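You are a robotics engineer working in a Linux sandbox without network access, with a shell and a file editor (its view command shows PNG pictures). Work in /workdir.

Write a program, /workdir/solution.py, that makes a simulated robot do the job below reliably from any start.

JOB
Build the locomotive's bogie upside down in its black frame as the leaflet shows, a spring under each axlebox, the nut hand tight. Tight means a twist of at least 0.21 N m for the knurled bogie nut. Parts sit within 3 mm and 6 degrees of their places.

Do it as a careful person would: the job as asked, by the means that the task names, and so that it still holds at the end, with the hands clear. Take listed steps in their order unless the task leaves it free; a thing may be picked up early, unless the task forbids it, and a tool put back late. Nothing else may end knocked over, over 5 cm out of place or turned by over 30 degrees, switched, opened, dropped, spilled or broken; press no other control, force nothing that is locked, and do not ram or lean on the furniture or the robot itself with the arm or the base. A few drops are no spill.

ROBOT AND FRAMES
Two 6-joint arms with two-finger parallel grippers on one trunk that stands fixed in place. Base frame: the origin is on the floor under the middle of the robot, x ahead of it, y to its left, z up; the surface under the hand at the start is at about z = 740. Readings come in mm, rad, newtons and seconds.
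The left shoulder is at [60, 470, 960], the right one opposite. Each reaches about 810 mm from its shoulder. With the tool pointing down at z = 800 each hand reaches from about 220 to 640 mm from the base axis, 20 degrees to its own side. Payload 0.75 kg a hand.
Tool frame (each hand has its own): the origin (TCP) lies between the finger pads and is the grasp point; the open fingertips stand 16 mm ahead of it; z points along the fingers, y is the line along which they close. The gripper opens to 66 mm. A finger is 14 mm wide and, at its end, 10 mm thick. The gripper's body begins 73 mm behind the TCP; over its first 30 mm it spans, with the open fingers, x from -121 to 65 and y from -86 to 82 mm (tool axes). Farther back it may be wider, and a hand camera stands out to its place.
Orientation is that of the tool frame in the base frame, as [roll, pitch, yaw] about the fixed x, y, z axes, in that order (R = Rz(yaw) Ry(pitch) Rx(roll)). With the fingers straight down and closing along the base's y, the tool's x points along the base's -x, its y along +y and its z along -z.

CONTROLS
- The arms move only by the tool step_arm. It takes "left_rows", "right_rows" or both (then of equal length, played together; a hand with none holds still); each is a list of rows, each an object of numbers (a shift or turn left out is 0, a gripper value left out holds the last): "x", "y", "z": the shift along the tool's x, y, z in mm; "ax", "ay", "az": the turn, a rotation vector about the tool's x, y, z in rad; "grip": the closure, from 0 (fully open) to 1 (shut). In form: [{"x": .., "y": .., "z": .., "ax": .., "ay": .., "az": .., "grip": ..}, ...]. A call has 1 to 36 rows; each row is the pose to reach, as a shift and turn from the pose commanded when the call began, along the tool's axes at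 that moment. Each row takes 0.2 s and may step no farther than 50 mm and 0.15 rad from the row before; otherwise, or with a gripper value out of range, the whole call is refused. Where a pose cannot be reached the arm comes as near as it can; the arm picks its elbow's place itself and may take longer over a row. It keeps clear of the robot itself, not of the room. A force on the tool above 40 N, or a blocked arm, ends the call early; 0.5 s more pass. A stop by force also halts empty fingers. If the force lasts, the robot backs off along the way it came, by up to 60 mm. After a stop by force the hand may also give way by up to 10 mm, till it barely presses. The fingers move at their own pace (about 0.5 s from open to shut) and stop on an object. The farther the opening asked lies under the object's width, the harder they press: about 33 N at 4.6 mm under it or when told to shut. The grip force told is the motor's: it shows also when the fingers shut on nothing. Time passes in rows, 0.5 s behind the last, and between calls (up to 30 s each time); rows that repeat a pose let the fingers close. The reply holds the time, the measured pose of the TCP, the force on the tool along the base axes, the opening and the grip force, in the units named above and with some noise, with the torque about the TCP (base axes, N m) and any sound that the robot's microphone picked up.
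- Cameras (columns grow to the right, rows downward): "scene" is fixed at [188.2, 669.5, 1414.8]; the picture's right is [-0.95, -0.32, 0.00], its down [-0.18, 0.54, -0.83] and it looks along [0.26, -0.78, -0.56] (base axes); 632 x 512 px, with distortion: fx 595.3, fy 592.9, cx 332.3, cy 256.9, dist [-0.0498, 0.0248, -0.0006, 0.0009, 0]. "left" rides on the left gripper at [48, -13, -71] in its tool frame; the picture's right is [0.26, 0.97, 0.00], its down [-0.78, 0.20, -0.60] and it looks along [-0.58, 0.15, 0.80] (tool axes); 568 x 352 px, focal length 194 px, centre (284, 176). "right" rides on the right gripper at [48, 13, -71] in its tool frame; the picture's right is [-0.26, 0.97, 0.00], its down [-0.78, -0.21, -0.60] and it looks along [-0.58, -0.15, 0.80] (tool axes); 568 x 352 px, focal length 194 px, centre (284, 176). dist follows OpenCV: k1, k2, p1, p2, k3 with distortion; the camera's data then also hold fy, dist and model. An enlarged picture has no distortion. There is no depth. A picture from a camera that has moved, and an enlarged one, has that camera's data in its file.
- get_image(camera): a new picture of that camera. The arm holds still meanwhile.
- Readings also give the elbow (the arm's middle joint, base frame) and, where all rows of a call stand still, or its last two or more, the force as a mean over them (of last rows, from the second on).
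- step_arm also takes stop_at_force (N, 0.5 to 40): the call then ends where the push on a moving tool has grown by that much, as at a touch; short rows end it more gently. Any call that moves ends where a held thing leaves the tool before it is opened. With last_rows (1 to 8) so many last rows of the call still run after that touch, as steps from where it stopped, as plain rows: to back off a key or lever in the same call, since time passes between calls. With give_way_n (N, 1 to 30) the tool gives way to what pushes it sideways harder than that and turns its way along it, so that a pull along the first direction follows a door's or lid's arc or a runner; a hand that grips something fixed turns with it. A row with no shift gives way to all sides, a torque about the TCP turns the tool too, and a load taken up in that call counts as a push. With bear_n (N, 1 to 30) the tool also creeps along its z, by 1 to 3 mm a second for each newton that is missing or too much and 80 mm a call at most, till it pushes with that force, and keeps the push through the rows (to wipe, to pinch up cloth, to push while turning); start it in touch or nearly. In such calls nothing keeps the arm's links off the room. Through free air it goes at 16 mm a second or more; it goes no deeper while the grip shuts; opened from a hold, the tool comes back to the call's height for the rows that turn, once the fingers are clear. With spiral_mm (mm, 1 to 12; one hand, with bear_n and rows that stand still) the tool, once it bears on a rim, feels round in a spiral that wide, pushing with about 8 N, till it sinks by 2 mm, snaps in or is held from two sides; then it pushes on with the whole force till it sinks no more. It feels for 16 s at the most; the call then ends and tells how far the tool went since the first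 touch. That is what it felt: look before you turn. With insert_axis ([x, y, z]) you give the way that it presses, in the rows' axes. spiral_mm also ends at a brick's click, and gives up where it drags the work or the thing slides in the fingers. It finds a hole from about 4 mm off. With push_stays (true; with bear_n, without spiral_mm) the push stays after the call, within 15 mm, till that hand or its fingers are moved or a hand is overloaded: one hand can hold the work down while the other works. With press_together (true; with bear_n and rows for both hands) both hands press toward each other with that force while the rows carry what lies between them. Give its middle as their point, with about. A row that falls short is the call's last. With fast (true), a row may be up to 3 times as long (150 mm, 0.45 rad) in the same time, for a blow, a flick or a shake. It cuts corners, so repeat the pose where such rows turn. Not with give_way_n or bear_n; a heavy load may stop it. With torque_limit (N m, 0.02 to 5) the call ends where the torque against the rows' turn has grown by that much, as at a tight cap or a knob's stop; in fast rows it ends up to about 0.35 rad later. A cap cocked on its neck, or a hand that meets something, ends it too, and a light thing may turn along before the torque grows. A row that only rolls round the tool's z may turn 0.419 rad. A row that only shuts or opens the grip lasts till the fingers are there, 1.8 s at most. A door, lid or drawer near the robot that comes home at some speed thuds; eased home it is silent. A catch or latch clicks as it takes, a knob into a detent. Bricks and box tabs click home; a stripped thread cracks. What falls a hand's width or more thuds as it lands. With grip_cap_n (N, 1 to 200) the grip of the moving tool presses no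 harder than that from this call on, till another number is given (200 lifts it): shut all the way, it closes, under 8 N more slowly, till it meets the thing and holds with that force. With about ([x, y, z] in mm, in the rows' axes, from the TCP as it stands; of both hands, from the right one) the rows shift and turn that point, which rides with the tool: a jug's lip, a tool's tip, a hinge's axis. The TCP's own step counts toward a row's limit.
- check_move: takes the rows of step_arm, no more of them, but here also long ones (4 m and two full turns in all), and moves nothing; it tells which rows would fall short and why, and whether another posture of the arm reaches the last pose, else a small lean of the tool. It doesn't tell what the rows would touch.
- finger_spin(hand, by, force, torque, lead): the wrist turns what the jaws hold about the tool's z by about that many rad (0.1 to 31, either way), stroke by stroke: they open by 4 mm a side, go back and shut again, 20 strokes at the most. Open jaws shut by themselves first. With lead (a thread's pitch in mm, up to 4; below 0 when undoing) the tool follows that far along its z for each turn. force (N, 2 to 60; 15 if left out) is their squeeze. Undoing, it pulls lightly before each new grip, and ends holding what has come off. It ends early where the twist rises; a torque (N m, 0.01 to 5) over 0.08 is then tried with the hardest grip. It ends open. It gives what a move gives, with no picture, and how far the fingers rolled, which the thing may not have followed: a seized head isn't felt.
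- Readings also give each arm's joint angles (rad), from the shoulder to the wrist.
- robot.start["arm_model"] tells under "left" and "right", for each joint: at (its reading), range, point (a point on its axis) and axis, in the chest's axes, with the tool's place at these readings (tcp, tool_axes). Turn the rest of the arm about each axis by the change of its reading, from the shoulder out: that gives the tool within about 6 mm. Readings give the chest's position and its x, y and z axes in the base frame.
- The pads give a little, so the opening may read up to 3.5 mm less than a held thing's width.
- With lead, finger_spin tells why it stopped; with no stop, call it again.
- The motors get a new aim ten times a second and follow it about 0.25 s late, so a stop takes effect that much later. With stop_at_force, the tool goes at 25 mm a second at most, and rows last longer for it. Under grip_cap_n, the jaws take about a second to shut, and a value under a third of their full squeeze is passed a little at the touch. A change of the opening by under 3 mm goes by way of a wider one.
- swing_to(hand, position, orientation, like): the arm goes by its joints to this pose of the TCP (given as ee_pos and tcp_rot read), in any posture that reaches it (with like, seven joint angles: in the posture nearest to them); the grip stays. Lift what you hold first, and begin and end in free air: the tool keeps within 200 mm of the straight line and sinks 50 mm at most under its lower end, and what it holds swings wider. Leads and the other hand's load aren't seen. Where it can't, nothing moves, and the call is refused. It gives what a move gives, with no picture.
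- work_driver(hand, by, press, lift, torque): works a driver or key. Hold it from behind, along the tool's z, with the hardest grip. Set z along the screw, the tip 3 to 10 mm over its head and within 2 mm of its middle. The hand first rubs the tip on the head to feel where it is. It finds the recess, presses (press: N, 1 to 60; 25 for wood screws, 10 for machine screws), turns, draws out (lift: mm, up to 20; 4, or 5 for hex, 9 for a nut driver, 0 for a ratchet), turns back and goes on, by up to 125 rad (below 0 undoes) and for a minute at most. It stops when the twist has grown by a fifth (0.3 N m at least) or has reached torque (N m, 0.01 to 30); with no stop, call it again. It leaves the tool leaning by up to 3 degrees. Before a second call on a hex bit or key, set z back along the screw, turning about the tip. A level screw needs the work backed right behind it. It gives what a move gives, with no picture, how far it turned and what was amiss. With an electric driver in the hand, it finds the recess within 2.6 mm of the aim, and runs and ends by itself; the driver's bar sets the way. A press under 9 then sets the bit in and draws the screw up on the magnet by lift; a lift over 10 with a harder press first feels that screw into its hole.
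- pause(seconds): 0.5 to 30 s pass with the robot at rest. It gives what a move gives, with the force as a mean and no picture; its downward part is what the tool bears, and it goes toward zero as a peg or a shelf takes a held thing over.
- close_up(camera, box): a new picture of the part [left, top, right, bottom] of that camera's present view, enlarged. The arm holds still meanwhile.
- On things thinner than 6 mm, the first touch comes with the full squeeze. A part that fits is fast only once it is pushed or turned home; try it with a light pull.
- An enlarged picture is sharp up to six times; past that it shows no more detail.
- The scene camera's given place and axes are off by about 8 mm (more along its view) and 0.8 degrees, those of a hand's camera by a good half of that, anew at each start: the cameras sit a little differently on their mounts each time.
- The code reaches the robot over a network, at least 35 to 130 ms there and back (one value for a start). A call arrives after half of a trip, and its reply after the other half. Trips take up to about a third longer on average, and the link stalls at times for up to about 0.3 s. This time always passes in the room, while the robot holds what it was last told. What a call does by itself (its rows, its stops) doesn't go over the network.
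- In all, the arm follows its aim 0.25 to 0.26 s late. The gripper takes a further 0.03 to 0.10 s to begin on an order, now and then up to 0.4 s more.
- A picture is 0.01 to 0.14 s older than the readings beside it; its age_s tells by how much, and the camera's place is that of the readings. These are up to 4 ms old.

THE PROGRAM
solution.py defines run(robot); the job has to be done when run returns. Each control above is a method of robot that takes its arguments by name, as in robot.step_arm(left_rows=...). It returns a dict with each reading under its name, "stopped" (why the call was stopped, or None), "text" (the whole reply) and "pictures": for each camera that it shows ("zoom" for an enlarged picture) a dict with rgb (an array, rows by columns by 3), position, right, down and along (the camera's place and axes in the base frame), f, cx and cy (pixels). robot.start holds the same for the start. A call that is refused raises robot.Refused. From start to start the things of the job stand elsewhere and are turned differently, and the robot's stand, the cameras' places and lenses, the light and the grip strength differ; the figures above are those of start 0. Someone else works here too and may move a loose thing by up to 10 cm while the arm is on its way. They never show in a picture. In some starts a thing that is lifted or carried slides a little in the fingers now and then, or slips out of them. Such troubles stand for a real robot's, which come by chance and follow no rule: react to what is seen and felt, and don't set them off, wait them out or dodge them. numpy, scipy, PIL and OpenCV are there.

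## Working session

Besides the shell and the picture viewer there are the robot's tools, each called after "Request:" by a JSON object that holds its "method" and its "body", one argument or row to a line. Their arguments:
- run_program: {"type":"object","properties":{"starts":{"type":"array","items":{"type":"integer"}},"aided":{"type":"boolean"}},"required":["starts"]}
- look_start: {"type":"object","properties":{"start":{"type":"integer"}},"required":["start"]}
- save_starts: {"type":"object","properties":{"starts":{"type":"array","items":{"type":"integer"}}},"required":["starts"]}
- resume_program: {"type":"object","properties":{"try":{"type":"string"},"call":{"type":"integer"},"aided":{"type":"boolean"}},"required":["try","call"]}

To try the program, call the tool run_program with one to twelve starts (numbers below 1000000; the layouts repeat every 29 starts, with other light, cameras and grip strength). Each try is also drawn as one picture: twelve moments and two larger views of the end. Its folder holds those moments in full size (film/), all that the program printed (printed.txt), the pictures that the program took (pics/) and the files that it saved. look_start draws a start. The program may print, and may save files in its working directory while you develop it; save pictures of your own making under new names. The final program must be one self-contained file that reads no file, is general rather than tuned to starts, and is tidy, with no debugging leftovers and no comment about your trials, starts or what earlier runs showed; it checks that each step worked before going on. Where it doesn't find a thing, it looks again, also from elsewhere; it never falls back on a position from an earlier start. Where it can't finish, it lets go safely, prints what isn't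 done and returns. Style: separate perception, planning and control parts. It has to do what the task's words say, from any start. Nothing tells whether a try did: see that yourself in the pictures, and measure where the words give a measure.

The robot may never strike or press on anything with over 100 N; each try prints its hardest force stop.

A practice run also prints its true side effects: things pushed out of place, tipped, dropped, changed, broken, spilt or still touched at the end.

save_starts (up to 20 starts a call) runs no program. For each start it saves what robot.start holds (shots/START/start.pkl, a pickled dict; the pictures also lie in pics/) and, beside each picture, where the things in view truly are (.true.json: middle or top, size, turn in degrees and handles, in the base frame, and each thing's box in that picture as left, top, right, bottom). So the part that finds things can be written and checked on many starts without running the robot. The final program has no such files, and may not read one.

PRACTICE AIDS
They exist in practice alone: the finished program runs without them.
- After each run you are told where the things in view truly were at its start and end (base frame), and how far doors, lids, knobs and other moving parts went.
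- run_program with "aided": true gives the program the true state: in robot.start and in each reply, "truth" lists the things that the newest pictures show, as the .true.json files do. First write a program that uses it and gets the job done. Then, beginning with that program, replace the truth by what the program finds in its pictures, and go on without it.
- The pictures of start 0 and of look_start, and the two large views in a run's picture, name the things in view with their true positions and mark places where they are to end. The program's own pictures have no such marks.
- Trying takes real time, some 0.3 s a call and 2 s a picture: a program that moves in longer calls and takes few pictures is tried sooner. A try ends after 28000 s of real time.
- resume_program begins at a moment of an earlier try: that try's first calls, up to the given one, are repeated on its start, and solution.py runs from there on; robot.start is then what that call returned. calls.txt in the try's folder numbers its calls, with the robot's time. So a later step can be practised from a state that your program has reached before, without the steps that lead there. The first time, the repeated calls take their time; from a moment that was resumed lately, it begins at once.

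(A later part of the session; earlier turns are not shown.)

```bash
cd /workdir; cat src/e_kin.py src/f_room.py
```

```text
# ======================================================================================
# Planning: the arm's kinematics
# ======================================================================================

UPPER_ARM, FOREARM, HAND, OPENING = vec(60.0, 0.0, 300.0), 300.0, 199.7, 66.0
JOINT_LOW = vec(-2.9, -1.55, 0.50, -2.4, 0.28, -2.9)
JOINT_HIGH = vec(2.9, 1.19, 2.75, 2.4, 2.12, 2.9)


def pointing(yaw=0.0, lean=0.0, bearing=0.0):
    """Tool axes with the fingers down, turned by yaw, their tips swung out by lean toward bearing."""
    return turn(lean * vec(math.sin(bearing), -math.cos(bearing), 0)) @ rot_z(yaw) @ np.diag([-1.0, 1.0, -1.0])


class Chain:
    """The six joints of one arm, from the shoulder out."""

    def __init__(self, shoulder):
        self.shoulder = np.asarray(shoulder, float)

    def tool(self, q):
        upper = rot_z(q[0]) @ rot_y(q[1])
        fore = upper @ rot_y(q[2])
        hand = fore @ rot_z(q[3]) @ rot_y(q[4]) @ rot_z(q[5])
        return pose(self.shoulder + upper @ UPPER_ARM + FOREARM * fore[:, 2] + HAND * hand[:, 2], hand)

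    def joints(self, tools):
        """The elbow-up joint angles for one tool pose or a stack of them."""
        x, y, z = np.moveaxis(tools[..., :3, 3] - HAND * tools[..., :3, 2] - self.shoulder, -1, 0)
        upper, crank = norm(UPPER_ARM), math.atan2(UPPER_ARM[0], UPPER_ARM[2])
        bend = np.arccos(np.clip((x * x + y * y + z * z - upper ** 2 - FOREARM ** 2) / (2 * upper * FOREARM), -1, 1))
        waist = np.arctan2(y, x)
        rise = np.arctan2(np.hypot(x, y), z) - np.arctan2(FOREARM * np.sin(bend), upper + FOREARM * np.cos(bend))
        cw, sw, cp, sp = np.cos(waist), np.sin(waist), np.cos(rise + bend), np.sin(rise + bend)
        fore = np.stack([np.stack(axis, -1) for axis in ((cw * cp, sw * cp, -sp), (-sw, cw, 0 * sw),
                                                         (cw * sp, sw * sp, cp))], -2)
        m = fore @ tools[..., :3, :3]
        return np.stack([waist, rise - crank, bend + crank, np.arctan2(m[..., 1, 2], m[..., 0, 2]),
                         np.arccos(np.clip(m[..., 2, 2], -1, 1)), np.arctan2(m[..., 2, 1], -m[..., 2, 0])], -1)

    def slack(self, tools):
        """How far the joints stay from their limits (below zero: out of reach)."""
        q = self.joints(tools)
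        return np.minimum(q - JOINT_LOW, JOINT_HIGH - q).min(-1)

    def bearing(self, point):
        return math.atan2(point[1] - self.shoulder[1], point[0] - self.shoulder[0])

    def within_reach(self, tool):
        """The pose drawn in toward the shoulder as far as the elbow needs."""
        inward = -rot_z(self.bearing(tool[:3, 3]))[:, 0]
        for _ in range(60):
            if self.joints(tool)[2] > JOINT_LOW[2]:
                break
            tool = shifted(tool, 2 * inward)
        return tool

    def sweep(self, a, b):
        """Tool poses from a to b with all joints turning evenly, never sagging under the line."""
        qa, qb = self.joints(a), self.joints(b)
        count = 1 + int(max(norm(b[:3, 3] - a[:3, 3]) / 12, np.abs(qb - qa).max() / 0.06))
        tools = []
        for share in np.arange(1, count + 1) / count:
            tool = self.tool(qa + share * (qb - qa))
            level = shifted(tool, EZ * (a[2, 3] + share * (b[2, 3] - a[2, 3]) - tool[2, 3]))
            tools.append(level if self.slack(level) > -0.05 else tool)
        return tools


def line(a, b, step=6.0):
    """Poses along the straight way from a to b."""
    way = difference(b, a)
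    count = 1 + int(max(norm(way[:3]) / step, norm(way[3:]) / 0.05))
    return [nudged(a, way * k / count) for k in range(1, count + 1)]

# ======================================================================================
# Planning: room for the hand
# ======================================================================================

FAR = 10.0
HAND_BOXES = [((-120, -28, -150), (-56, 28, -92)), ((-56, -14, -140), (-30, 14, -116)), ((26, -24, -102), (67, 24, -72)),
              ((-29, -84, -115), (29, 84, -74)), ((-40, -40, -215), (32, 40, -115))]


def skin_of(low, high, spacing):
    """Points all over the faces of a box."""
    axes = [np.linspace(a, b, 2 + int((b - a) / spacing)) for a, b in zip(low, high)]
    points = np.stack(np.meshgrid(*axes), -1).reshape(-1, 3)
    return points[(np.isclose(points, low) | np.isclose(points, high)).any(1)]


def hand_skin():
    """Points on the shut hand; for each, the way it goes as the hand opens and the extra room it needs."""
    pad = [skin_of((-7, 0, z), (7, 10, z), 4.9) for z in (16, 12, 8, 3, -3, -9, -16, -24, -34)]
    pad = [ring[(np.abs(ring[:, 0]) > 6) | (np.abs(ring[:, 1] - 5) > 4)] for ring in pad]
    blade = [skin_of((x0, y0, z), (x1, y1, z), 16) for z, x0, x1, y0, y1 in (
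        (-8, -10, 13.5, 2.4, 12.6), (-16, -12.7, 15, 3.2, 16.3), (-24, -15.6, 16.7, 4, 19.9), (-32, -18.5, 18.2, 4.9, 23.5),
        (-40, -21.3, 19.8, 5.7, 27), (-50, -25, 28, 6.5, 32), (-62, -27, 24, 6.5, 32))]
    groups = [(np.vstack(points) * (1, side, 1), side, room) for points, room in ((pad, 0), (blade, -2)) for side in (1, -1)]
    for low, high in HAND_BOXES:
        fine, coarse = skin_of(low, high, 14), skin_of(low, high, 26)
        groups.append((np.vstack([fine[fine[:, 2] > -80], coarse[(coarse[:, 2] <= -80) & (coarse[:, 2] > low[2])]]), 0, 3))
    return tuple(np.concatenate(column) for column in zip(*[
        (points, np.full(len(points), side), np.full(len(points), room)) for points, side, room in groups]))


SKIN, SKIN_SIDE, SKIN_ROOM = hand_skin()
FINGER_SKIN, BODY_SKIN = np.flatnonzero(SKIN_SIDE), np.flatnonzero(SKIN_SIDE == 0)
OUTERMOST = np.r_[np.flatnonzero((SKIN[:, 2] == TIP) & (np.abs(SKIN[:, 0]) > 6) & (np.abs(np.abs(SKIN[:, 1]) - 5) > 4)),
                  BODY_SKIN[ConvexHull(SKIN[BODY_SKIN]).vertices]]


def hand_points(tools, gaps, which=slice(None)):
    """The skin of the hand at each of the poses and openings, as [pose, point, axis]."""
    spread_by = (tools[:, :3, 1] * np.reshape(gaps, (-1, 1)) / 2)[:, None] * SKIN_SIDE[which, None]
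    return SKIN[which] @ tools[:, :3, :3].transpose(0, 2, 1) + tools[:, None, :3, 3] + spread_by


@functools.lru_cache(maxsize=None)
def field_of(shape):
    """The distances from the shape, up to FAR, on a grid: its corner, its cell and its values."""
    cell, low = 0.75 if shape.radius < 30 else 1.5, shape.low - FAR
    values = np.full(((shape.high + FAR - low) / cell).astype(int) + 3, FAR, np.float32)
    for hull, planes in zip(shape.hulls, shape.planes):
        block = tuple(slice(int(a / cell), int(b / cell) + 2) for a, b in zip(hull.min(0) - shape.low, hull.max(0) + FAR - low))
        x, y, z = (axis * cell + corner for axis, corner in zip(np.ogrid[block], low))
        height = functools.reduce(np.maximum, (a * x + b * y + c * z + d for a, b, c, d in planes))
        values[block] = np.minimum(values[block], height)
    return low, cell, values


def raised(tools, height):
    tools = np.array(tools)
    tools[..., 2, 3] += height
    return tools


def backed(tools, distance):
    return tools @ pose(-distance * EZ)


class Room:
    """The ground and the bodies (shape, pose) that the hand has to keep clear of."""

    TRAVEL_MARGIN, TRAVEL_SLOPE = 14.0, 0.7

    def __init__(self, ground, bodies):
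        self.ground, self.bodies = ground, [(FIXTURES, ground.board)] + bodies

    def with_body(self, shape, place):
        return Room(self.ground, self.bodies[1:] + [(shape, place)])

    def distances(self, points):
        """Each point's distance from the bodies, the board's sides and the clutter, up to FAR."""
        gaps = np.minimum(points[:, 2] - at(self.ground.canopy, points), FAR)
        low = np.flatnonzero(points[:, 2] < TABLE + BOARD_HEIGHT)
        gaps[low] = np.minimum(gaps[low], self.ground.beyond_board(points[low]))
        low = np.flatnonzero(points[:, 2] < at(self.skyline, points))
        x, y, z = points[low].T
        for shape, place in self.bodies:
            box = apply(place, shape.box_corners)
            (x0, y0, _), (x1, y1, z1) = box.min(0) - FAR, box.max(0) + FAR
            near = low[(x > x0) & (x < x1) & (y > y0) & (y < y1) & (z < z1)]
            if len(near):
                corner, cell, values = field_of(shape)
                cells = (apply(inverse(place), points[near]) - corner) / cell
                gaps[near] = np.minimum(gaps[near], map_coordinates(values, cells.T, order=1, cval=FAR))
        return gaps

    def clearance(self, tools, gaps, which=slice(None)):
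        """How far the hand stays from everything but the ground under it, for each pose and opening."""
        points = hand_points(tools, gaps, which)
        return (self.distances(points.reshape(-1, 3)).reshape(len(tools), -1) - SKIN_ROOM[which]).min(1)

    def height(self, tools, gaps):
        """How high the hand stands over the table or the board."""
        points = hand_points(tools, gaps, OUTERMOST)
        return (points[..., 2] - self.ground.level(points) - SKIN_ROOM[OUTERMOST]).min(1)

    def tops(self):
        """A map of the bodies' heights (zero where there is none)."""
        tops = np.zeros(GRID.shape[:2], np.float32)
        hulls = [apply(place, hull) for shape, place in self.bodies for hull in shape.hulls]
        for hull in sorted(hulls, key=lambda hull: hull[:, 2].max()):
            cells = ((hull[:, 1::-1] - GRID_LOW[::-1]) / CELL).round().astype(np.int32)
            cv2.fillConvexPoly(tops, cv2.convexHull(cells), float(hull[:, 2].max()))
        return tops

    def skyline(self):
        """A map of the height above which no body is near."""
        return cv2.dilate(self.tops, np.ones((round(2 * FAR / CELL) + 1,) * 2)) + FAR

    def ceiling(self):
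        """A map of the least height to travel at."""
        tops = np.maximum(np.maximum(self.tops, self.ground.canopy), TABLE + 28).astype(np.float32)
        return cv2.dilate(tops, disc(self.TRAVEL_MARGIN / CELL)) + self.TRAVEL_MARGIN

    def free(self):
        """A map of the distance to the nearest thing or edge."""
        bare = self.ground.open & (self.tops == 0) & (np.abs(self.ground.outside) > CELL)
        return cv2.distanceTransform(bare.astype(np.uint8), cv2.DIST_L2, 3) * CELL

    def lack(self, tools, gap, load=None):
        """By how much each pose is too low to travel at; load holds points in the tool's axes."""
        points = hand_points(tools, gap)
        if load is not None:
            points = np.concatenate([points, load @ tools[:, :3, :3].transpose(0, 2, 1) + tools[:, None, :3, 3]], 1)
        return (at(self.ceiling, points) - points[..., 2]).max(1)

    def route(self, chain, start, goal, gap, load=None):
        """Poses from the start up, over all that stands in the way and down to the goal."""
        way = np.array([start] + chain.sweep(start, goal))
        along = np.cumsum(np.r_[0, np.linalg.norm(np.diff(way[:, :2, 3], axis=0), axis=1)])
        lifted = way
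        for _ in range(2):
            least = lifted[:, 2, 3] + self.lack(lifted, gap, load)
            heights = (least - self.TRAVEL_SLOPE * np.abs(along[:, None] - along)).max(1)
            heights = np.maximum(heights, lifted[:, 2, 3])
            lifted = np.array([chain.within_reach(tool) for tool in raised(way, heights - way[:, 2, 3])])
        return line(start, lifted[0]) + list(lifted[1:]) + line(lifted[-1], goal)
```

```bash
cd /workdir; cat src/f_task.py
```

```text
# ======================================================================================
# Planning: how to take a part, and where to put it
# ======================================================================================

def contacts(a, b, across=(0 * EX,)):
    return np.vstack([np.linspace(a, b, 11) + shift for shift in across])


def holds_of(kind):
    """The ways to pinch the kind: middle, closing axis, width, where the pads touch it (from the
    middle), the share of that to be covered, the depths in the hand to try, and a cost."""
    end_ring = circle(1.0, 12)
    if kind is SPRING:
        return [(0 * EZ, EY, 11.7, contacts(-6.5 * EZ, 6.5 * EZ), 0.6, (10, 11.5, 13, 14, 15), 0),
                (0 * EZ, EZ, 14.0, 5 * end_ring, 0.6, (10, 12, 14), 0.3)]
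    if kind is AXLEBOX:
        upright = (-10 * EZ, 10 * EZ)
        return [(0 * EZ, EY, 18.6, contacts(*upright, (-5 * EX, 0 * EX, 5 * EX)), 0.5, (8, 11, 14, 17), 0),
                (0 * EZ, EX, 30.0, contacts(*upright, (-8 * EY, 8 * EY)), 0.25, (7, 10, 13, 16), 0.3)] + [
                (0 * EZ, side * EZ, 22.0, contacts(-8 * EY, 8 * EY, (-7 * EX, 7 * EX)), 0.3, (9, 12), 1.5) for side in (1, -1)]
    if kind is WASHER:
        return [(0 * EZ, EY, 22.6, contacts(-1.5 * EZ, 1.5 * EZ), 0.9, (11, 12.3, 13.6, 14.6), 0)]
    if kind is NUT:
        return [(3 * EZ, EY, 27.8, contacts(-5.5 * EZ, 5.5 * EZ), 0.85, (5, 8, 10, 12, 14), 0)] + [
            (0 * EZ, side * EZ, 18.0, 7 * end_ring, 0.5, (6, 9, 12), 0.3) for side in (1, -1)]
    if kind is WHEEL_SET:
        return [(z * EZ, EY, 13.0, contacts(-4 * EZ, 4 * EZ), 0.6, (6,), 0.06 * abs(z)) for z in (0, 7)] + [
            (vec(31, 0, 47.5), side * EZ, 11.0, contacts(-4 * EX, 4 * EX), 0.6, (2,), 3.0) for side in (1, -1)]
    if kind is KEEP_PLATE:
        return [(y * EY, EX, 44.0, contacts(-3.5 * EZ, 3.5 * EZ), 0.9, (8, 10.5, 13), 0.04 * abs(y)) for y in (0, 8, -8)] + [
            (vec(x, 30, -2.3), side * EY, 12.0, contacts(-4 * EX, 4 * EX), 0.6, (9, 12), 1 + 0.02 * abs(x))
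            for x in (-45, -35, 35, 45) for side in (1, -1)]
    return [(30 * EY + 42 * EZ + x * EX, side * EY, 11.8, contacts(-4 * EZ, 4 * EZ), 0.6, (4,), 0)
            for x in (-20, 20) for side in (1, -1)]


@functools.lru_cache(maxsize=None)
def grasps_of(kind):
    """All grasps of the kind: the tool's poses in the part's axes, the widths and the costs."""
    tools, widths, costs = [], [], []
    for middle, closing, width, touched, wanted, depths, cost in holds_of(kind):
        first = unit(np.cross(closing, EX if abs(closing[0]) < 0.5 else EY))
        for angle in np.radians(np.arange(0, 360, 7.5)):
            along = turn(angle * closing) @ first
            axes = np.c_[np.cross(closing, along), closing, along]
            for aside, depth in itertools.product((0, 2.5, -2.5) if kind in SMALL else (0,), depths):
                x, _, z = (touched @ axes + (aside, 0, depth)).T
                covered = np.clip(np.minimum(7 - np.abs(x), TIP - z) / 4, 0, 1).mean() / wanted
                if covered > 0.2:
                    tools.append(pose(middle - axes @ (aside, 0, depth), axes))
                    widths.append(width)
                    costs.append(cost + 0.06 * abs(aside) + 0.01 * depth + 3 * max(0.0, 1 - covered) ** 2)
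    tools = (kind.twins[:, None] @ np.array(tools)).reshape(-1, 4, 4)
    distinct = np.unique(tools[:, :3].reshape(-1, 12).round(2) + 0.0, axis=0, return_index=True)[1]
    return tools[distinct], np.take(widths, distinct, mode="wrap"), np.take(costs, distinct, mode="wrap")


def squared(kind, place):
    """The same pose, a round part being spun so that its y axis lies level."""
    if len(kind.twins) == len(TWOFOLD):
        return place
    axis = place[:3, 2]
    level = unit(np.cross(axis, EZ if abs(axis[2]) < 0.999 else EX))
    return pose(place[:3, 3], np.c_[np.cross(level, axis), level, axis])


def aligned(kind, place, like):
    """The same pose, as the twin that is turned least from the other pose."""
    twins = place @ kind.twins
    place = twins[np.einsum("nij,ij->n", twins[:, :3, :3], like[:3, :3]).argmax()]
    if len(kind.twins) == len(TWOFOLD):
        return place
    return pose(place[:3, 3], swing(like[:3, 2], place[:3, 2]) @ like[:3, :3])


def stances(kind, rest):
    """The part's orientations in that rest, but for turns about the vertical."""
    turned = pose(rotation=kind.lying(kind.rests[rest][0], 0)) @ kind.twins
    return turned[np.unique(turned[:, 2, :3].round(3) + 0.0, axis=0, return_index=True)[1]]


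def lean_of(tools):
    return np.arccos(np.clip(-tools[..., 2, 2], -1, 1))


def posture_cost(chain, tools):
    q = chain.joints(tools)
    slack = np.minimum(q - JOINT_LOW, JOINT_HIGH - q).min(-1)
    wrist = tools[..., :2, 3] - HAND * tools[..., :2, 2]
    possible = (slack > 0.02) & (np.linalg.norm(wrist, axis=-1) > 235) & (wrist[..., 0] > 190)
    cost = 1.5 * lean_of(tools) ** 2 + 3 * np.maximum(0.15 - slack, 0) + 0.02 * np.abs(q[..., 5]) + 0.15 * q[..., 3] ** 2
    return np.where(possible, cost, np.inf)


def crowding(clearance):
    return np.where(clearance > 1.0, 6 / np.maximum(clearance, 1.0) ** 2 - 6 / FAR ** 2, np.inf)


def cheapest(costs, count):
    """The indices of the lowest finite costs."""
    order = np.argsort(costs)[:count]
    return order[np.isfinite(costs[order])]


class Seat:
    """A place in the frame: a part's pose there, and how far above it the part first meets the frame
    (clear) and first has to be in line (entry), and is let go (drop)."""

    def __init__(self, kind, position, clear, entry, drop=0.0):
        self.kind, self.position, self.clear, self.entry, self.drop = kind, vec(*position), clear, entry, drop
        self.yaws = {WHEEL_SET: (90, 270), WASHER: range(0, 360, 45), NUT: range(0, 360, 45)}.get(kind, (0, 180))
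        self.pose = pose(position, kind.lying(kind.rests[0][0], rad(self.yaws[0])))
        self.part = None


def seats_in_order():
    return ([Seat(SPRING, (x, y, 21), 38, 7) for x, y in SLOTS] + [Seat(AXLEBOX, (x, y, 39), 24, 24) for x, y in SLOTS]
            + [Seat(WHEEL_SET, (x, 0, 43.6), 48, 12) for x in (60, -60)]
            + [Seat(KEEP_PLATE, (0, 0, 56), 31, 26), Seat(WASHER, (0, 0, 62), 18, 18, 4.5), Seat(NUT, (0, 0, 73), 14, 14, 10)])


class Move:
    """One pick and place: the tool's pose in the part's axes, and the part's pose where it is let go."""

    def __init__(self, arm, part, start, grasp, width, openings, goal, seat, cost):
        self.arm, self.part, self.start, self.grasp, self.width = arm, part, start, grasp, width
        self.opening, self.release = openings
        self.goal, self.seat, self.cost = goal, seat, cost

    @property
    def pick(self):
        return self.start @ self.grasp


APPROACH, MOST_LEAN = 18.0, rad(53)


def hover_over(kind, tools):
    return raised(backed(tools, APPROACH), 24 if kind in SMALL else 50)


class Planner:
    """Chooses arm, grasp and placing for the parts, with a stop on the way where one move won't do."""

    STOP_COST, GOOD_COST = 1.2, 2.2

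    def __init__(self, stock, left, right):
        self.stock, self.left, self.right = stock, left, right

    def picks(self, arm, part, start, room):
        """The grasps that the arm reaches above the ground, with their widths and first costs."""
        grasps, widths, costs = grasps_of(part.kind)
        down = grasps[:, :3, 2] @ start[2, :3] < -math.cos(MOST_LEAN)
        grasps, widths, costs = grasps[down], widths[down], costs[down]
        height = room.height(start @ grasps, widths + 8)
        costs = costs + posture_cost(arm.chain, start @ grasps) + 0.2 * np.maximum(3 - height, 0)
        for failed in part.failed_picks:
            costs = costs + 1.5 * (np.einsum("nij,ij->n", (start @ grasps)[:, :3, :3], failed[:3, :3]) > 2.9)
        keep = np.isfinite(costs) & (height > 0.4)
        return grasps[keep], widths[keep], costs[keep]

    def taking(self, arm, kind, tools, widths, room, others):
        """The cost of what stands near each pick, and the opening that leaves most room."""
        openings = np.minimum(widths[:, None] + 2 * vec(7, 4, 2.3), OPENING)
        clear = np.array([room.clearance(tools, gaps, FINGER_SKIN) for gaps in openings.T])
        opening = openings[np.arange(len(tools)), (clear + 0.05 * openings.T).argmax(0)]
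        clear, hover = clear.max(0), hover_over(kind, tools)
        good = np.flatnonzero(clear > 1.0)
        if len(good):
            way = [(room, tools, opening, BODY_SKIN), (room, backed(tools, APPROACH / 2), opening, FINGER_SKIN),
                   (room, backed(tools, APPROACH), opening, slice(None)), (others, raised(tools, 12), widths, FINGER_SKIN)]
            clear[good] = np.min([clear[good]] + [space.clearance(poses[good], gaps[good], skin) for space, poses, gaps, skin in way], 0)
        reached = arm.chain.slack(np.array([hover, raised(tools, 25)])).min(0) > -0.08
        return np.where(reached, crowding(clear), np.inf), opening

    def leaving(self, arm, tools, widths, room, rise):
        """The cost of what stands near each placing, and the opening to let go with."""
        openings = np.minimum(widths[:, None] + 2 * vec(4.5, 2.5), OPENING)
        clear = np.array([room.clearance(tools, gaps, FINGER_SKIN) for gaps in openings.T])
        choice = (clear[0] < np.minimum(clear[1], 3.0)).astype(int)
        clear = clear[choice, np.arange(len(tools))]
        good = np.flatnonzero(clear > 1.0)
        if len(good):
            clear[good] = np.min([clear[good]] + [room.clearance(tools[good], widths[good])], 0)
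        reached = arm.chain.slack(raised(tools, rise)) > 0
        return np.where(reached, crowding(clear) + 0.3 * choice, np.inf), openings[np.arange(len(tools)), choice]

    def settings(self, kind, grasps, widths, rest, seat):
        """The ways to set the grasped part down about the origin: the grasp's index, the part's pose, a cost."""
        ways = stances(kind, rest)
        index, way = np.nonzero(lean_of(ways @ grasps[:, None]) < MOST_LEAN + rad(20))
        places, costs = ways[way], np.zeros(len(index))
        if not len(index):
            return index, places, costs
        if kind.rests[rest][1] == 0:
            closing = (places @ grasps[index])[:, :2, 1]
            places[:, :3, :3] = Rotation.from_euler("z", np.arctan2(*closing.T)[:, None]).as_matrix() @ places[:, :3, :3]
        tools = places @ grasps[index]
        if seat:
            keep = lean_of(tools) < rad(40)
            if kind is NUT:
                keep = (lean_of(tools) < rad(1)) & (np.linalg.norm(tools[:, :2, 3], axis=1) < 0.5)
            return index[keep], raised(places[keep], seat.drop), 2 * lean_of(tools[keep]) ** 2
        steep = np.flatnonzero((lean_of(tools) > rad(25)) & (np.abs(tools[:, 2, 1]) < 0.05) & (kind in SMALL))
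        hinges = unit(np.cross(tools[steep, :3, 2], -EZ))
        for tilt in (rad(10), rad(20)) if len(steep) else ():
            tipped = places[steep]
            tipped[:, :3, :3] = Rotation.from_rotvec(tilt * hinges).as_matrix() @ tipped[:, :3, :3]
            index, places = np.r_[index, index[steep]], np.concatenate([places, tipped])
            costs = np.r_[costs, np.full(len(steep), 12 * tilt ** 2)]
        places = raised(places, -(places[:, 2, :3] @ kind.shape.vertices.T).min(1))
        tools = places @ grasps[index]
        lowest = (hand_points(tools, widths[index] + 9, OUTERMOST)[..., 2] - 2 * SKIN_ROOM[OUTERMOST]).min(1)
        drop = np.maximum(1.0 - lowest, 0)
        keep = (drop < 5) & (lean_of(tools) < MOST_LEAN)
        return index[keep], raised(places, drop)[keep], (costs + 0.4 * drop)[keep]

    def best_move(self, arm, part, start, rest, sites, site_costs, seat=None, held=None, ignoring=None):
        """The cheapest move of the part from the start onto one of the sites (level poses), or None.

        Reach is reckoned for all pairs of grasp and site; the room around them only for the most
        promising ones. With held (a move under way), the grasp is given.
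        """
        kind, start = part.kind, squared(part.kind, start)
        others = self.stock.room(part, ignoring)
        room = others.with_body(kind.shape, start)
        grasps, widths, costs = (held.grasp[None], vec(held.width), vec(0)) if held else self.picks(arm, part, start, room)
        index, places, extra = self.settings(kind, grasps, widths, rest, seat)
        if not len(index) or not len(sites):
            return None
        _, samples, alike = np.unique((places @ grasps[index])[:, :3].reshape(-1, 12).round(1) + 0.0, True, True, axis=0)
        tools, alike = sites @ (places @ grasps[index])[samples, None], alike.ravel()
        placing = posture_cost(arm.chain, tools) + site_costs
        rise = seat.clear + 8 - seat.drop if seat else 25
        opening, release = np.full(len(grasps), held.opening if held else np.nan), np.full(placing.shape, np.nan)
        for effort in itertools.count():
            picking, unseen = costs[index] + extra, np.isnan(opening[index])
            hoped, checked = picking + placing.min(1)[alike], np.where(np.isnan(release), np.inf, placing)
            known = np.where(unseen, np.inf, picking + checked.min(1)[alike])
            if known.min() <= hoped.min() + 0.05 * effort or effort > 40:
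                break
            if unseen[hoped.argmin()]:
                batch = np.unique(index[cheapest(np.where(unseen, hoped, np.inf), 60 + 12 * effort)])
                more, opening[batch] = self.taking(arm, kind, start @ grasps[batch], widths[batch], room, others)
                costs[batch] += more
            else:
                lead = np.full(len(samples), np.inf)
                np.minimum.at(lead, alike[~unseen], picking[~unseen])
                batch = cheapest(np.where(np.isnan(release), lead[:, None] + placing, np.inf).ravel(), 60 + 12 * effort)
                batch = np.unravel_index(batch, placing.shape)
                more, release[batch] = self.leaving(arm, tools[batch], widths[index[samples[batch[0]]]], others, rise)
                placing[batch] += more
        row = known.argmin()
        if np.isinf(known[row]):
            return None
        chosen, site = index[row], checked[alike[row]].argmin()
        return Move(arm, part, start, grasps[chosen], widths[chosen], (opening[chosen], release[alike[row], site]),
                    sites[site] @ places[row], seat, known[row])

    def into_frame(self, part, start, seat, **options):
        sites = np.array([self.stock.frame.pose @ pose(seat.position, rot_z(rad(yaw))) for yaw in seat.yaws])
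        return self.best_move(self.right, part, start, 0, sites, 0.0, seat, **options)

    def free_sites(self, arm, part, rest, away_from=None):
        """Bare level places where the arm may leave the part for the right hand, and their costs."""
        kind, room, spots = part.kind, self.stock.room(part), GRID[4::8, 4::8].reshape(-1, 2)
        reach = {a: np.linalg.norm(spots - a.chain.shoulder[:2], axis=1) for a in (arm, self.right)}
        costs = (np.maximum(reach[self.right] - 555, 0) / 50) ** 2 + (np.maximum(reach[arm] - 570, 0) / 90) ** 2
        costs += np.linalg.norm(spots - part.middle[:2], axis=1) / 500 + 30 / (at(room.ground.room, spots) + 1)
        costs += np.maximum(330 - np.minimum(np.linalg.norm(spots, axis=1), reach[self.right]), 0) / 40
        costs += 5 * np.maximum(1 - np.linalg.norm(spots - self.stock.frame.middle[:2], axis=1) / (150 + kind.shape.radius), 0)
        if away_from is not None:
            costs += 8 * (np.linalg.norm(spots - away_from[:2], axis=1) < 100 + kind.shape.radius)
        usable = (costs < 12) & (at(room.free, spots) > 14)
        spots, costs = np.c_[spots[usable], room.ground.level(spots[usable])], costs[usable]
        outline = apply(stances(kind, rest)[0], skin_of(kind.shape.low, kind.shape.high, 14))
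        turns = np.array([rot_z(rad(yaw)) for yaw in range(0, 360, 15)])
        free = at(room.free, spots[:, None, None] + outline @ turns.transpose(0, 2, 1)).min(2)
        costs = costs[:, None] + np.where(free > 7, 12 / np.maximum(free, 1), np.inf)
        sites, site_costs = [], []
        while len(sites) < 110 and np.isfinite(costs).any():
            best = costs.min(1).argmin()
            for yaw in np.flatnonzero(np.isfinite(costs[best])):
                sites.append(pose(spots[best], turns[yaw]))
                site_costs.append(costs[best, yaw])
            costs[np.linalg.norm(spots - spots[best], axis=1) < 45] = np.inf
        return np.array(sites), np.array(site_costs)

    def onto_table(self, part, start, rest, ignoring=None, away_from=None):
        """For each arm that can, its best move of the part to a free place, where it is to lie in that rest."""
        for arm in (self.right, self.left):
            if norm(start[:2, 3] - arm.chain.shoulder[:2]) < 790:
                move = self.best_move(arm, part, start, rest, *self.free_sites(arm, part, rest, away_from), ignoring=ignoring)
                if move:
                    yield move

    def plan(self, part, seat, start=None, stops=2, ignoring=None):
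        """The first move of the cheapest way into the seat with so many stops at most, and that way's cost."""
        start = part.pose if start is None else start
        best = self.into_frame(part, start, seat, ignoring=ignoring)
        best, cost = (best, best.cost) if best else (None, np.inf)
        lies = part.kind.rest_of(start)[0]
        rests = [(0, 0)] * (stops > 0) + [(rest, 1) for rest in {lies, 1 if lies else 0} if stops > 1]
        for rest, more_stops in rests:
            if cost > self.GOOD_COST + 7 * more_stops:
                for move in self.onto_table(part, start, rest, ignoring):
                    if move.cost + self.STOP_COST < cost:
                        onward = self.plan(part, seat, levelled(part.kind, move.goal), more_stops, ignoring)[1]
                        if move.cost + self.STOP_COST + onward < cost:
                            best, cost = move, move.cost + self.STOP_COST + onward
        return best, cost

    def unblocking(self, part, seat):
        """A move that takes away a thing that keeps the hand from the part, or None."""
        near = [other for other in self.stock.loose() if other is not part and norm(other.middle - part.middle) < 200]
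        for other in sorted(near, key=lambda other: norm(other.middle - part.middle) - other.kind.shape.radius)[:4]:
            if self.plan(part, seat, ignoring=other)[0]:
                moves = list(self.onto_table(other, other.pose, other.kind.rest_of(other.pose)[0], away_from=part.middle))
                if moves:
                    return min(moves, key=lambda move: move.cost)
        return None

    def adapt(self, move):
        """Keep the move's grasp for the part as now seen; tells whether that is still a good one."""
        part = move.part
        start = aligned(part.kind, part.pose, move.start)
        change, move.start = difference(start, move.start), start
        if norm(change[:3]) > 25 or norm(change[3:]) > rad(25):
            return False
        others = self.stock.room(part)
        room, pick, widths = others.with_body(part.kind.shape, start), move.pick[None], vec(move.width)
        cost, opening = self.taking(move.arm, part.kind, pick, widths, room, others)
        move.opening, height = opening[0], room.height(pick, opening)[0]
        log("  adapt", change * np.r_[1, 1, 1, 57, 57, 57], cost, height)  # DEV
        return np.isfinite(cost[0]) and height > -0.5 and move.arm.chain.slack(move.pick) > 0

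    def setting_aside(self, held):
        """A move that puts what the hand holds on a free place, or None."""
        part = held.part
        for rest in range(len(part.kind.rests)):
            move = self.best_move(held.arm, part, held.start, rest, *self.free_sites(held.arm, part, rest), held=held)
            if move:
                return move
        return None
```

```bash
cd /workdir; cat src/g_arm.py src/h_eyes.py
```

```text
# ======================================================================================
# Control: one arm, its gripper and its camera
# ======================================================================================

ROW_TIME, MOST_ROWS = 0.2, 36
CLEAR_PIXEL = (284, 80)
BRISK, CARRYING, STEADY, GENTLE = 170.0, 130.0, 70.0, 25.0
PLAY = vec(2.2, 13.0, 5.5, 2.5, 3.0, 3.3) / 1000
LEAST_TURN = vec(1.0, 1.5, 3.0, 5.0, 1.5, 6.0) / 1000


class Trouble(Exception):
    """A step did not go as planned."""


def camera_pose(picture):
    axes = np.array([picture["right"], picture["down"], picture["along"]]).T
    return pose(picture["position"], Rotation.from_matrix(axes).as_matrix())


class Arm:
    """Moves one tool through true poses, making up for the joints' offsets and friction."""

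    def __init__(self, robot, side):
        self.robot, self.side = robot, side
        start = robot.start
        self.chain = Chain(vec(*start["chest position"]) + start["arm_model"][side]["point"][1])
        self.offsets, self.trim = np.zeros(6), np.zeros(6)
        self.take(start)
        self.aim = self.chain.tool(self.read)
        self.nominal_mount = inverse(self.aim) @ camera_pose(start["pictures"][side])
        self.mount = self.nominal_mount
        self.sag, self.heading = vec(0, -0.005, 0, 0, 0, 0), np.zeros(6)
        self.picture_size = vec(*start["pictures"][side]["rgb"].shape[1::-1])
        self.lens = {key: start["pictures"][side][key] for key in ("f", "cx", "cy")}

    def take(self, reply):
        axes = Rotation.from_euler("xyz", reply[self.side + "_tcp_rot"]).as_matrix()
        self.read = self.chain.joints(pose(reply[self.side + "_ee_pos"], axes))
        self.gap = reply[self.side + "_finger_gap"]
        self.reply = reply

    @property
    def tool(self):
        return self.chain.tool(self.read + self.trim + self.offsets)

    # ---- moving ----

    def play_rows(self, aims, grip=None, **options):
        """Send the aims, in as many calls as it takes."""
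        for first in range(0, len(aims), MOST_ROWS):
            batch, back, rows = aims[first:first + MOST_ROWS], inverse(self.aim), []
            for aim in batch:
                step = back @ aim
                rows.append(dict(zip(("x", "y", "z", "ax", "ay", "az"), map(float, np.r_[step[:3, 3], turn_of(step)]))))
                if grip is not None:
                    rows[-1]["grip"] = float(grip)
            self.take(self.robot.step_arm(**{self.side + "_rows": rows}, **options))
            self.aim = batch[-1]
            log("      rows", STATE["calls"], self.side, len(rows), self.reply["stopped"], self.tool[:3, 3], self.gap)  # DEV
            short = [key for key in self.reply if "out of reach" in key]
            if self.reply["stopped"] or short:
                self.lose_aim()
                raise Trouble(self.reply["stopped"] or short[0])

    def lose_aim(self):
        self.aim = self.chain.tool(self.read)

    def drive(self, way, trust):
        """Take the joints through the angles, each aim leading by the joint's sag and play.

        A joint that has next to no way to go keeps its aim. Trust is the weight that the lag
        seen at the end gets in the estimate of the sag.
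        """
        aim, last, moved, aims = self.chain.joints(self.aim), self.read.copy(), np.zeros(6, bool), []
        for index, q in enumerate(way):
            ahead = way[min(index + 2, len(way) - 1)] - last
            going = np.abs(ahead) > LEAST_TURN
            self.heading[going], last[going] = np.sign(ahead)[going], q[going]
            moved |= going
            aim = np.where(moved, q + self.sag + self.heading * PLAY, aim)
            aims.append(self.chain.tool(aim))
        self.play_rows(aims)
        self.sag += trust * moved * (aim - self.read - self.heading * PLAY - self.sag)

    def follow(self, tools, speed=STEADY, trust=0.8):
        """Go through the poses, easing in and out and slowing at corners."""
        path = np.vstack([self.read, self.chain.joints(np.array(tools)) - self.trim - self.offsets])
        here = [self.chain.tool(q) for q in path]
        steps = np.array([difference(b, a) for a, b in zip(here, here[1:])])
        lengths, angles = np.linalg.norm(steps[:, :3], axis=1), np.linalg.norm(steps[:, 3:], axis=1)
        bends = np.r_[0, np.linalg.norm(np.diff(steps[:, :3] / np.maximum(lengths, 3)[:, None], axis=0), axis=1)]
        clock = np.cumsum(np.r_[0, np.maximum(lengths / speed, angles / min(0.6, speed / 200)) + bends * speed / 800 + 1e-6])
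        count = math.ceil(clock[-1] / ROW_TIME)
        moments = np.arange(1, count + 1) / count * clock[-1]
        moments = np.r_[moments[0] / 8, moments[:-1], moments[-1] - moments[0] / 4, moments[-1]]
        self.drive(np.array([np.interp(moments, clock, column) for column in path.T]).T, trust)

    def go_straight(self, goal, speed=STEADY, trust=0.8):
        self.follow([self.chain.within_reach(tool) for tool in line(self.tool, goal)], speed, trust)

    def creep(self, shift, trust=0.45):
        """Shift the tool by a few millimetres with three joints only, so that the others stay stuck."""
        here = self.chain.tool(self.read)[:3, 3]
        rates = np.array([self.chain.tool(self.read + 1e-4 * axis)[:3, 3] - here for axis in np.eye(6)]).T / 1e-4
        used = max(([0, 1, 4], [0, 1, 3]), key=lambda used: abs(np.linalg.det(rates[:, used])))
        rates, step = rates[:, used], np.zeros(6)
        step[used] = np.linalg.solve(rates.T @ rates + 100 * np.eye(3), rates.T @ shift)
        count = max(2, math.ceil(norm(shift) / GENTLE / ROW_TIME))
        self.drive([self.read + step * k / count for k in range(1, count + 1)], trust)

    def ease(self, point, aside=0.7, above=0.9, stride=4.0, rounds=10):
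        """Creep to the point, to within so much aside and above, or till something bars the way down.

        Tells how far above the point the tool has ended.
        """
        stalls = 0
        for _ in range(rounds):
            start, sag = self.tool[:3, 3], self.sag.copy()
            way = point - start
            if norm(way[:2]) < aside and -2 * above < -way[2] < above or stalls == 2:
                break
            way[2] = np.clip(way[2], -stride, stride) if not -2 * above < -way[2] < above else 0
            self.creep(way)
            barred = way[2] < -0.8 and start[2] - self.tool[2, 3] < -0.25 * way[2]
            stalls = stalls + 1 if barred else 0
            if barred and way[2] < -2:
                self.sag = sag
            log("    ease", way, point - self.tool[:3, 3], self.reply[self.side + "_force"], stalls)  # DEV
        return self.tool[2, 3] - point[2]

    def open_to(self, gap):
        self.play_rows([self.aim] * 2, grip=np.clip(1 - gap / OPENING, 0, 1))

    def holds(self, width):
        return width - 4.5 < self.gap < width + 2.5

    # ---- looking ----

    def camera_at(self, tool):
        return tool @ self.mount

    def facing(self, target, axes, distance, pixel=CLEAR_PIXEL):
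        """The tool pose with these axes whose camera has the target at that pixel and distance."""
        ray = unit(vec(pixel[0] - self.lens["cx"], pixel[1] - self.lens["cy"], self.lens["f"]))
        return pose(target - axes @ apply(self.mount, distance * ray), axes)

    def look(self, around=None, magnification=6.0):
        """A picture; if points are given, enlarged to hold them, by magnification at the most."""
        if around is None:
            picture = self.robot.get_image(camera=self.side)["pictures"][self.side]
        else:
            local = apply(inverse(self.camera_at(self.tool)), np.atleast_2d(around))
            pixels = vec(self.lens["cx"], self.lens["cy"]) + self.lens["f"] * local[:, :2] / np.maximum(local[:, 2:], 20)
            pixels = np.clip(pixels, 0, self.picture_size)
            half = self.picture_size / 2 * np.clip((np.ptp(pixels, axis=0) / self.picture_size).max(), 1 / magnification, 1)
            middle = np.clip((pixels.min(0) + pixels.max(0)) / 2, half, self.picture_size - half)
            box = [float(v) for v in np.r_[middle - half, middle + half]]
            picture = self.robot.close_up(camera=self.side, box=box)["pictures"]["zoom"]
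        shown = self.chain.joints(camera_pose(picture) @ inverse(self.nominal_mount))
        self.trim = shown - self.read
        view = View(picture, None)
        view.joints, view.gap, view.side = shown, self.gap, self.side
        self.orient(view)
        keep_view(view, picture)  # DEV
        return view

    def orient(self, view):
        """Give the view its camera's pose and the fingers that screen it, by the present calibration."""
        view.tool = self.chain.tool(view.joints + self.offsets)
        view.camera = self.camera_at(view.tool)
        view.screens = [(fingers(round(view.gap)), view.tool, 0.8)]

# ======================================================================================
# Control: getting to know the hands and the table
# ======================================================================================

def varied(arm, tools, count):
    """So many of the poses, as unlike in their joints as can be, in an order that is quick to visit."""
    joints = arm.chain.joints(np.array(tools)) * vec(2, 3, 2, 2, 2, 0.8)
    chosen = [int(np.argmin(np.linalg.norm(joints - np.median(joints, 0), axis=1)))]
    while len(chosen) < min(count, len(tools)):
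        chosen.append(int(np.linalg.norm(joints[:, None] - joints[chosen], axis=2).min(1).argmax()))
    return [tools[index] for index in sorted(chosen, key=lambda index: joints[index, 5])]


def parking(arm):
    return pose((320, arm.chain.shoulder[1], 1020), pointing())


VIEWING_LEANS = [(0, 0)] + [(lean, aside) for lean in (12, 24, 36, 46) for aside in (-60, -30, 0, 30, 60)] + [
    (12, aside) for aside in (120, 180, 240)]


class Bench:
    """The two arms and what they know of the table."""

    def __init__(self, robot):
        self.robot = robot
        self.left, self.right = Arm(robot, "left"), Arm(robot, "right")
        self.calibration = Calibration([self.left, self.right])
        self.overviews, self.stock, self.move = [], None, None

    def soar(self, arm, goal):
        """Go to a pose high above everything on the table."""
        arm.follow(arm.chain.sweep(arm.tool, goal), BRISK)

    def park(self, arm):
        if self.stock:
            arm.follow(self.stock.room().route(arm.chain, arm.tool, parking(arm), arm.gap), BRISK)
        else:
            self.soar(arm, parking(arm))

    def find_board(self, arm):
        side = np.sign(arm.chain.shoulder[1])
        for x, y, z, yaw, lean in ((330, 70, 1040, 0, 15), (330, 180, 1080, -35, 25), (380, 20, 1000, -20, 0)):
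            self.soar(arm, pose((x, side * y, z), pointing(side * rad(yaw), rad(lean), side * rad(yaw))))
            view = arm.look()
            guess = spot_board(view)
            fit = fit_board(view, guess.pose, rough=True)
            log("board", arm.side, guess.score, fit.score, fit.count, fit.pose[:3, 3])  # DEV
            if guess.score > 0.3 and fit.score > 0.5 and fit.count > 170:
                return view, fit
        raise Trouble("the parts board was not found")

    def calibrate(self, arm):
        """Look at the board from many postures, and at the fingertips."""
        calibration = self.calibration
        view, fit = self.find_board(arm)
        calibration.add(arm, view, fit, "board")
        calibration.solve()
        centre = flat_pose(*calibration.things["board"])[:3, 3]
        tools = [arm.facing(centre, pointing(rad(yaw), rad(lean), arm.chain.bearing(centre) + rad(aside)), distance)
                 for yaw in range(0, 360, 30) for lean in (0, 15, 30, 42) for aside in (-35, 0, 35)
                 for distance in (270, 340)]
        tools = [tool for tool in tools if arm.chain.slack(tool) > 0.03 and tool[2, 3] > TABLE + 165
                 and 290 < tool[0, 3] < centre[0] + 40 and abs(arm.chain.joints(tool)[5]) < 2.3]
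        seen_fingers = False
        for index, tool in enumerate(varied(arm, tools, 8)):
            self.soar(arm, tool)
            view = arm.look()
            self.overviews.append((arm, view))
            fit = fit_board(view, flat_pose(*calibration.things["board"]), rough=True)
            log("  view", fit.score, fit.count, view.joints)  # DEV
            if fit.score > 0.5 and fit.count > 120:
                calibration.add(arm, view, fit, "board")
            if index > 1 and not seen_fingers:
                views = [arm.look(apply(arm.tool, (PAD_X, side * 36, 12)), 4) for side in (1, -1)]
                fit = fit_fingers(views)
                log("  fingers", fit.score)  # DEV
                seen_fingers = fit.score > 0.8
                if seen_fingers:
                    calibration.add(arm, views[0], fit)
            misfits = calibration.solve()
        log(misfits, calibration.values * np.r_[[57.3] * 6, 1, 1, 1, [57.3] * 3], calibration.things)  # DEV

    def get_to_know(self):
        """Calibrate both arms, map the table and find the parts."""
        for arm, other in ((self.left, self.right), (self.right, self.left)):
            self.park(other)
            self.calibrate(arm)
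        for arm, view in self.overviews:
            arm.orient(view)
        views, self.overviews = [view for _, view in reversed(self.overviews)], []
        self.stock = Stock(Ground(flat_pose(*self.calibration.things["board"]), views))
        for view in views:
            self.stock.add_large(view.screened([]))
        self.stock.triangulate(views)
        self.search(self.stock.missing, None)

    # ---- getting about ----

    def travel(self, arm, goal):
        """Take the hand, and what it holds, over everything to the goal; the other hand makes way."""
        other = self.left if arm is self.right else self.right
        if norm(other.tool[:3, 3] - parking(other)[:3, 3]) > 30:
            self.park(other)
        move = self.move if self.move and self.move.arm is arm else None
        room = self.stock.room(move and move.part)
        load = move and apply(inverse(move.grasp), move.part.kind.shape.vertices)
        arm.follow(room.route(arm.chain, arm.tool, goal, arm.gap, load), CARRYING if move else BRISK)

    def viewpoint(self, arm, target, distance, without=None, shunned=(), upright=0.0):
        """A tool pose with a steep, free view of the target, if any, and not from the shunned places."""
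        room, outward = self.stock.room(without, self.move and self.move.part), arm.chain.bearing(target)
        tools = np.array([arm.facing(target, pointing(rad(yaw), rad(lean), outward + rad(aside)), distance)
                          for yaw in range(0, 360, 20) for lean, aside in VIEWING_LEANS])
        costs = posture_cost(arm.chain, tools)
        tools, costs = tools[np.isfinite(costs)], costs[np.isfinite(costs)]
        if not len(tools):
            return None
        cameras = tools @ arm.mount
        sights = unit(cameras[:, :3, 3] - target)
        rays = (target + circle(4, 4))[:, None, None] + sights[:, None] * np.arange(6, 150, 3)[:, None]
        costs = 0.1 * costs + np.arccos(sights[:, 2]) + 2 * (rays[..., 2] < at(room.tops, rays)).any(2).mean(0)
        costs += upright * np.abs(cameras[:, 0, 0]) + 0.1 * np.abs(arm.chain.joints(tools) - arm.read).max(1)
        for eye in shunned:
            costs += np.maximum(1 - np.linalg.norm(sights - unit(eye - target), axis=1) / 0.45, 0)
        costs += np.where(room.lack(tools, arm.gap) < 0, 0, np.inf)
        return tools[costs.argmin()] if np.isfinite(costs.min()) else None

    def face(self, arms, target, distance, **wishes):
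        """Bring the first of the arms that can see the target to where it does."""
        for arm, farther in itertools.product(arms, (0, 50, 110)):
            tool = self.viewpoint(arm, target, distance + farther, **wishes)
            if tool is not None:
                self.travel(arm, tool)
                return arm
        return None

    def arms_for(self, point):
        return sorted((self.left, self.right), key=lambda arm: norm(point - arm.chain.shoulder) + 90 * (arm is self.left))

    # ---- searching ----

    def scan(self, arms, target, distance, shunned):
        """Look over a stretch of the table for the parts that are missing."""
        stock = self.stock
        arm = self.face(arms, target, distance, shunned=shunned, upright=0.5)
        if arm:
            if arm.gap > 25:
                arm.open_to(14)
            if set(stock.missing()) & set(LARGE):
                stock.add_large(arm.look())
            view = arm.look(target + distance / 330 * corners((-95, -140, 0), (95, 140, 0)))
            shunned.append(view.eye)
            for kind in stock.missing():
                for spot in stock.spots(kind, view) if kind in SMALL else ():
                    if kind in stock.missing():
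                        fit = recognise(kind, arm.look(spot + corners((-25, -25, 0), (25, 25, 0))), spot, stock.ground, stock.bodies())
                        log("  spot", kind.name, spot, fit.score, fit.pose[:3, 3])  # DEV
                        stock.note(kind, fit)

    def clear_up_doubts(self):
        """Look from near by at the spots that may be missing parts."""
        stock, checked = self.stock, []
        doubts, stock.doubts = sorted(stock.doubts, key=lambda doubt: -doubt.margin), []
        for doubt in doubts:
            known = [part.middle for part in stock.parts + [other for other in checked if other.kind is doubt.kind]]
            if doubt.kind in stock.missing() and all(norm(doubt.middle - point) > 11 for point in known) and len(checked) < 6:
                checked.append(doubt)
                arm = self.face(self.arms_for(doubt.middle), doubt.middle, 170)
                if arm:
                    fit = stock.refit(doubt, arm.look(doubt.surroundings))
                    log("  doubt", doubt.kind.name, doubt.middle, doubt.score, fit.score)  # DEV
                    stock.note(doubt.kind, fit)
        stock.doubts = []

    def search(self, wanted, near):
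        """Scan about the point, if one is given, and then the whole table twice, while wanted() holds."""
        board = self.stock.ground.board
        rounds = [[(apply(board, (x * way, y, 5)), 330) for y, way in rows for x in columns] for rows, columns in (
            (((-50, 1), (-290, -1), (190, 1)), (-130, 0, 130)), (((250, -1), (70, 1), (-170, -1), (-390, 1)), (-170, -60, 60, 160)))]
        if near is not None:
            near = vec(*near[:2], TABLE + 5)
            rounds = [[(near, 300)], [(near + shift, 330) for shift in circle(1, 4) * (110, 130, 0)]] + [
                sorted(stations, key=lambda station: norm(station[0] - near)) for stations in rounds]
        shunned = []
        for index, stations in enumerate(rounds):
            earlier = list(shunned)
            for target, distance in stations:
                if wanted():
                    seen_from = list(earlier) * (index > 0)
                    self.scan(self.arms_for(target), target, distance, seen_from)
                    shunned += seen_from[-1:]
            self.clear_up_doubts()
        log("stock", [(part.kind.name, part.middle, round(part.score, 2)) for part in self.stock.loose()], [k.name for k in self.stock.missing()])  # DEV
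```

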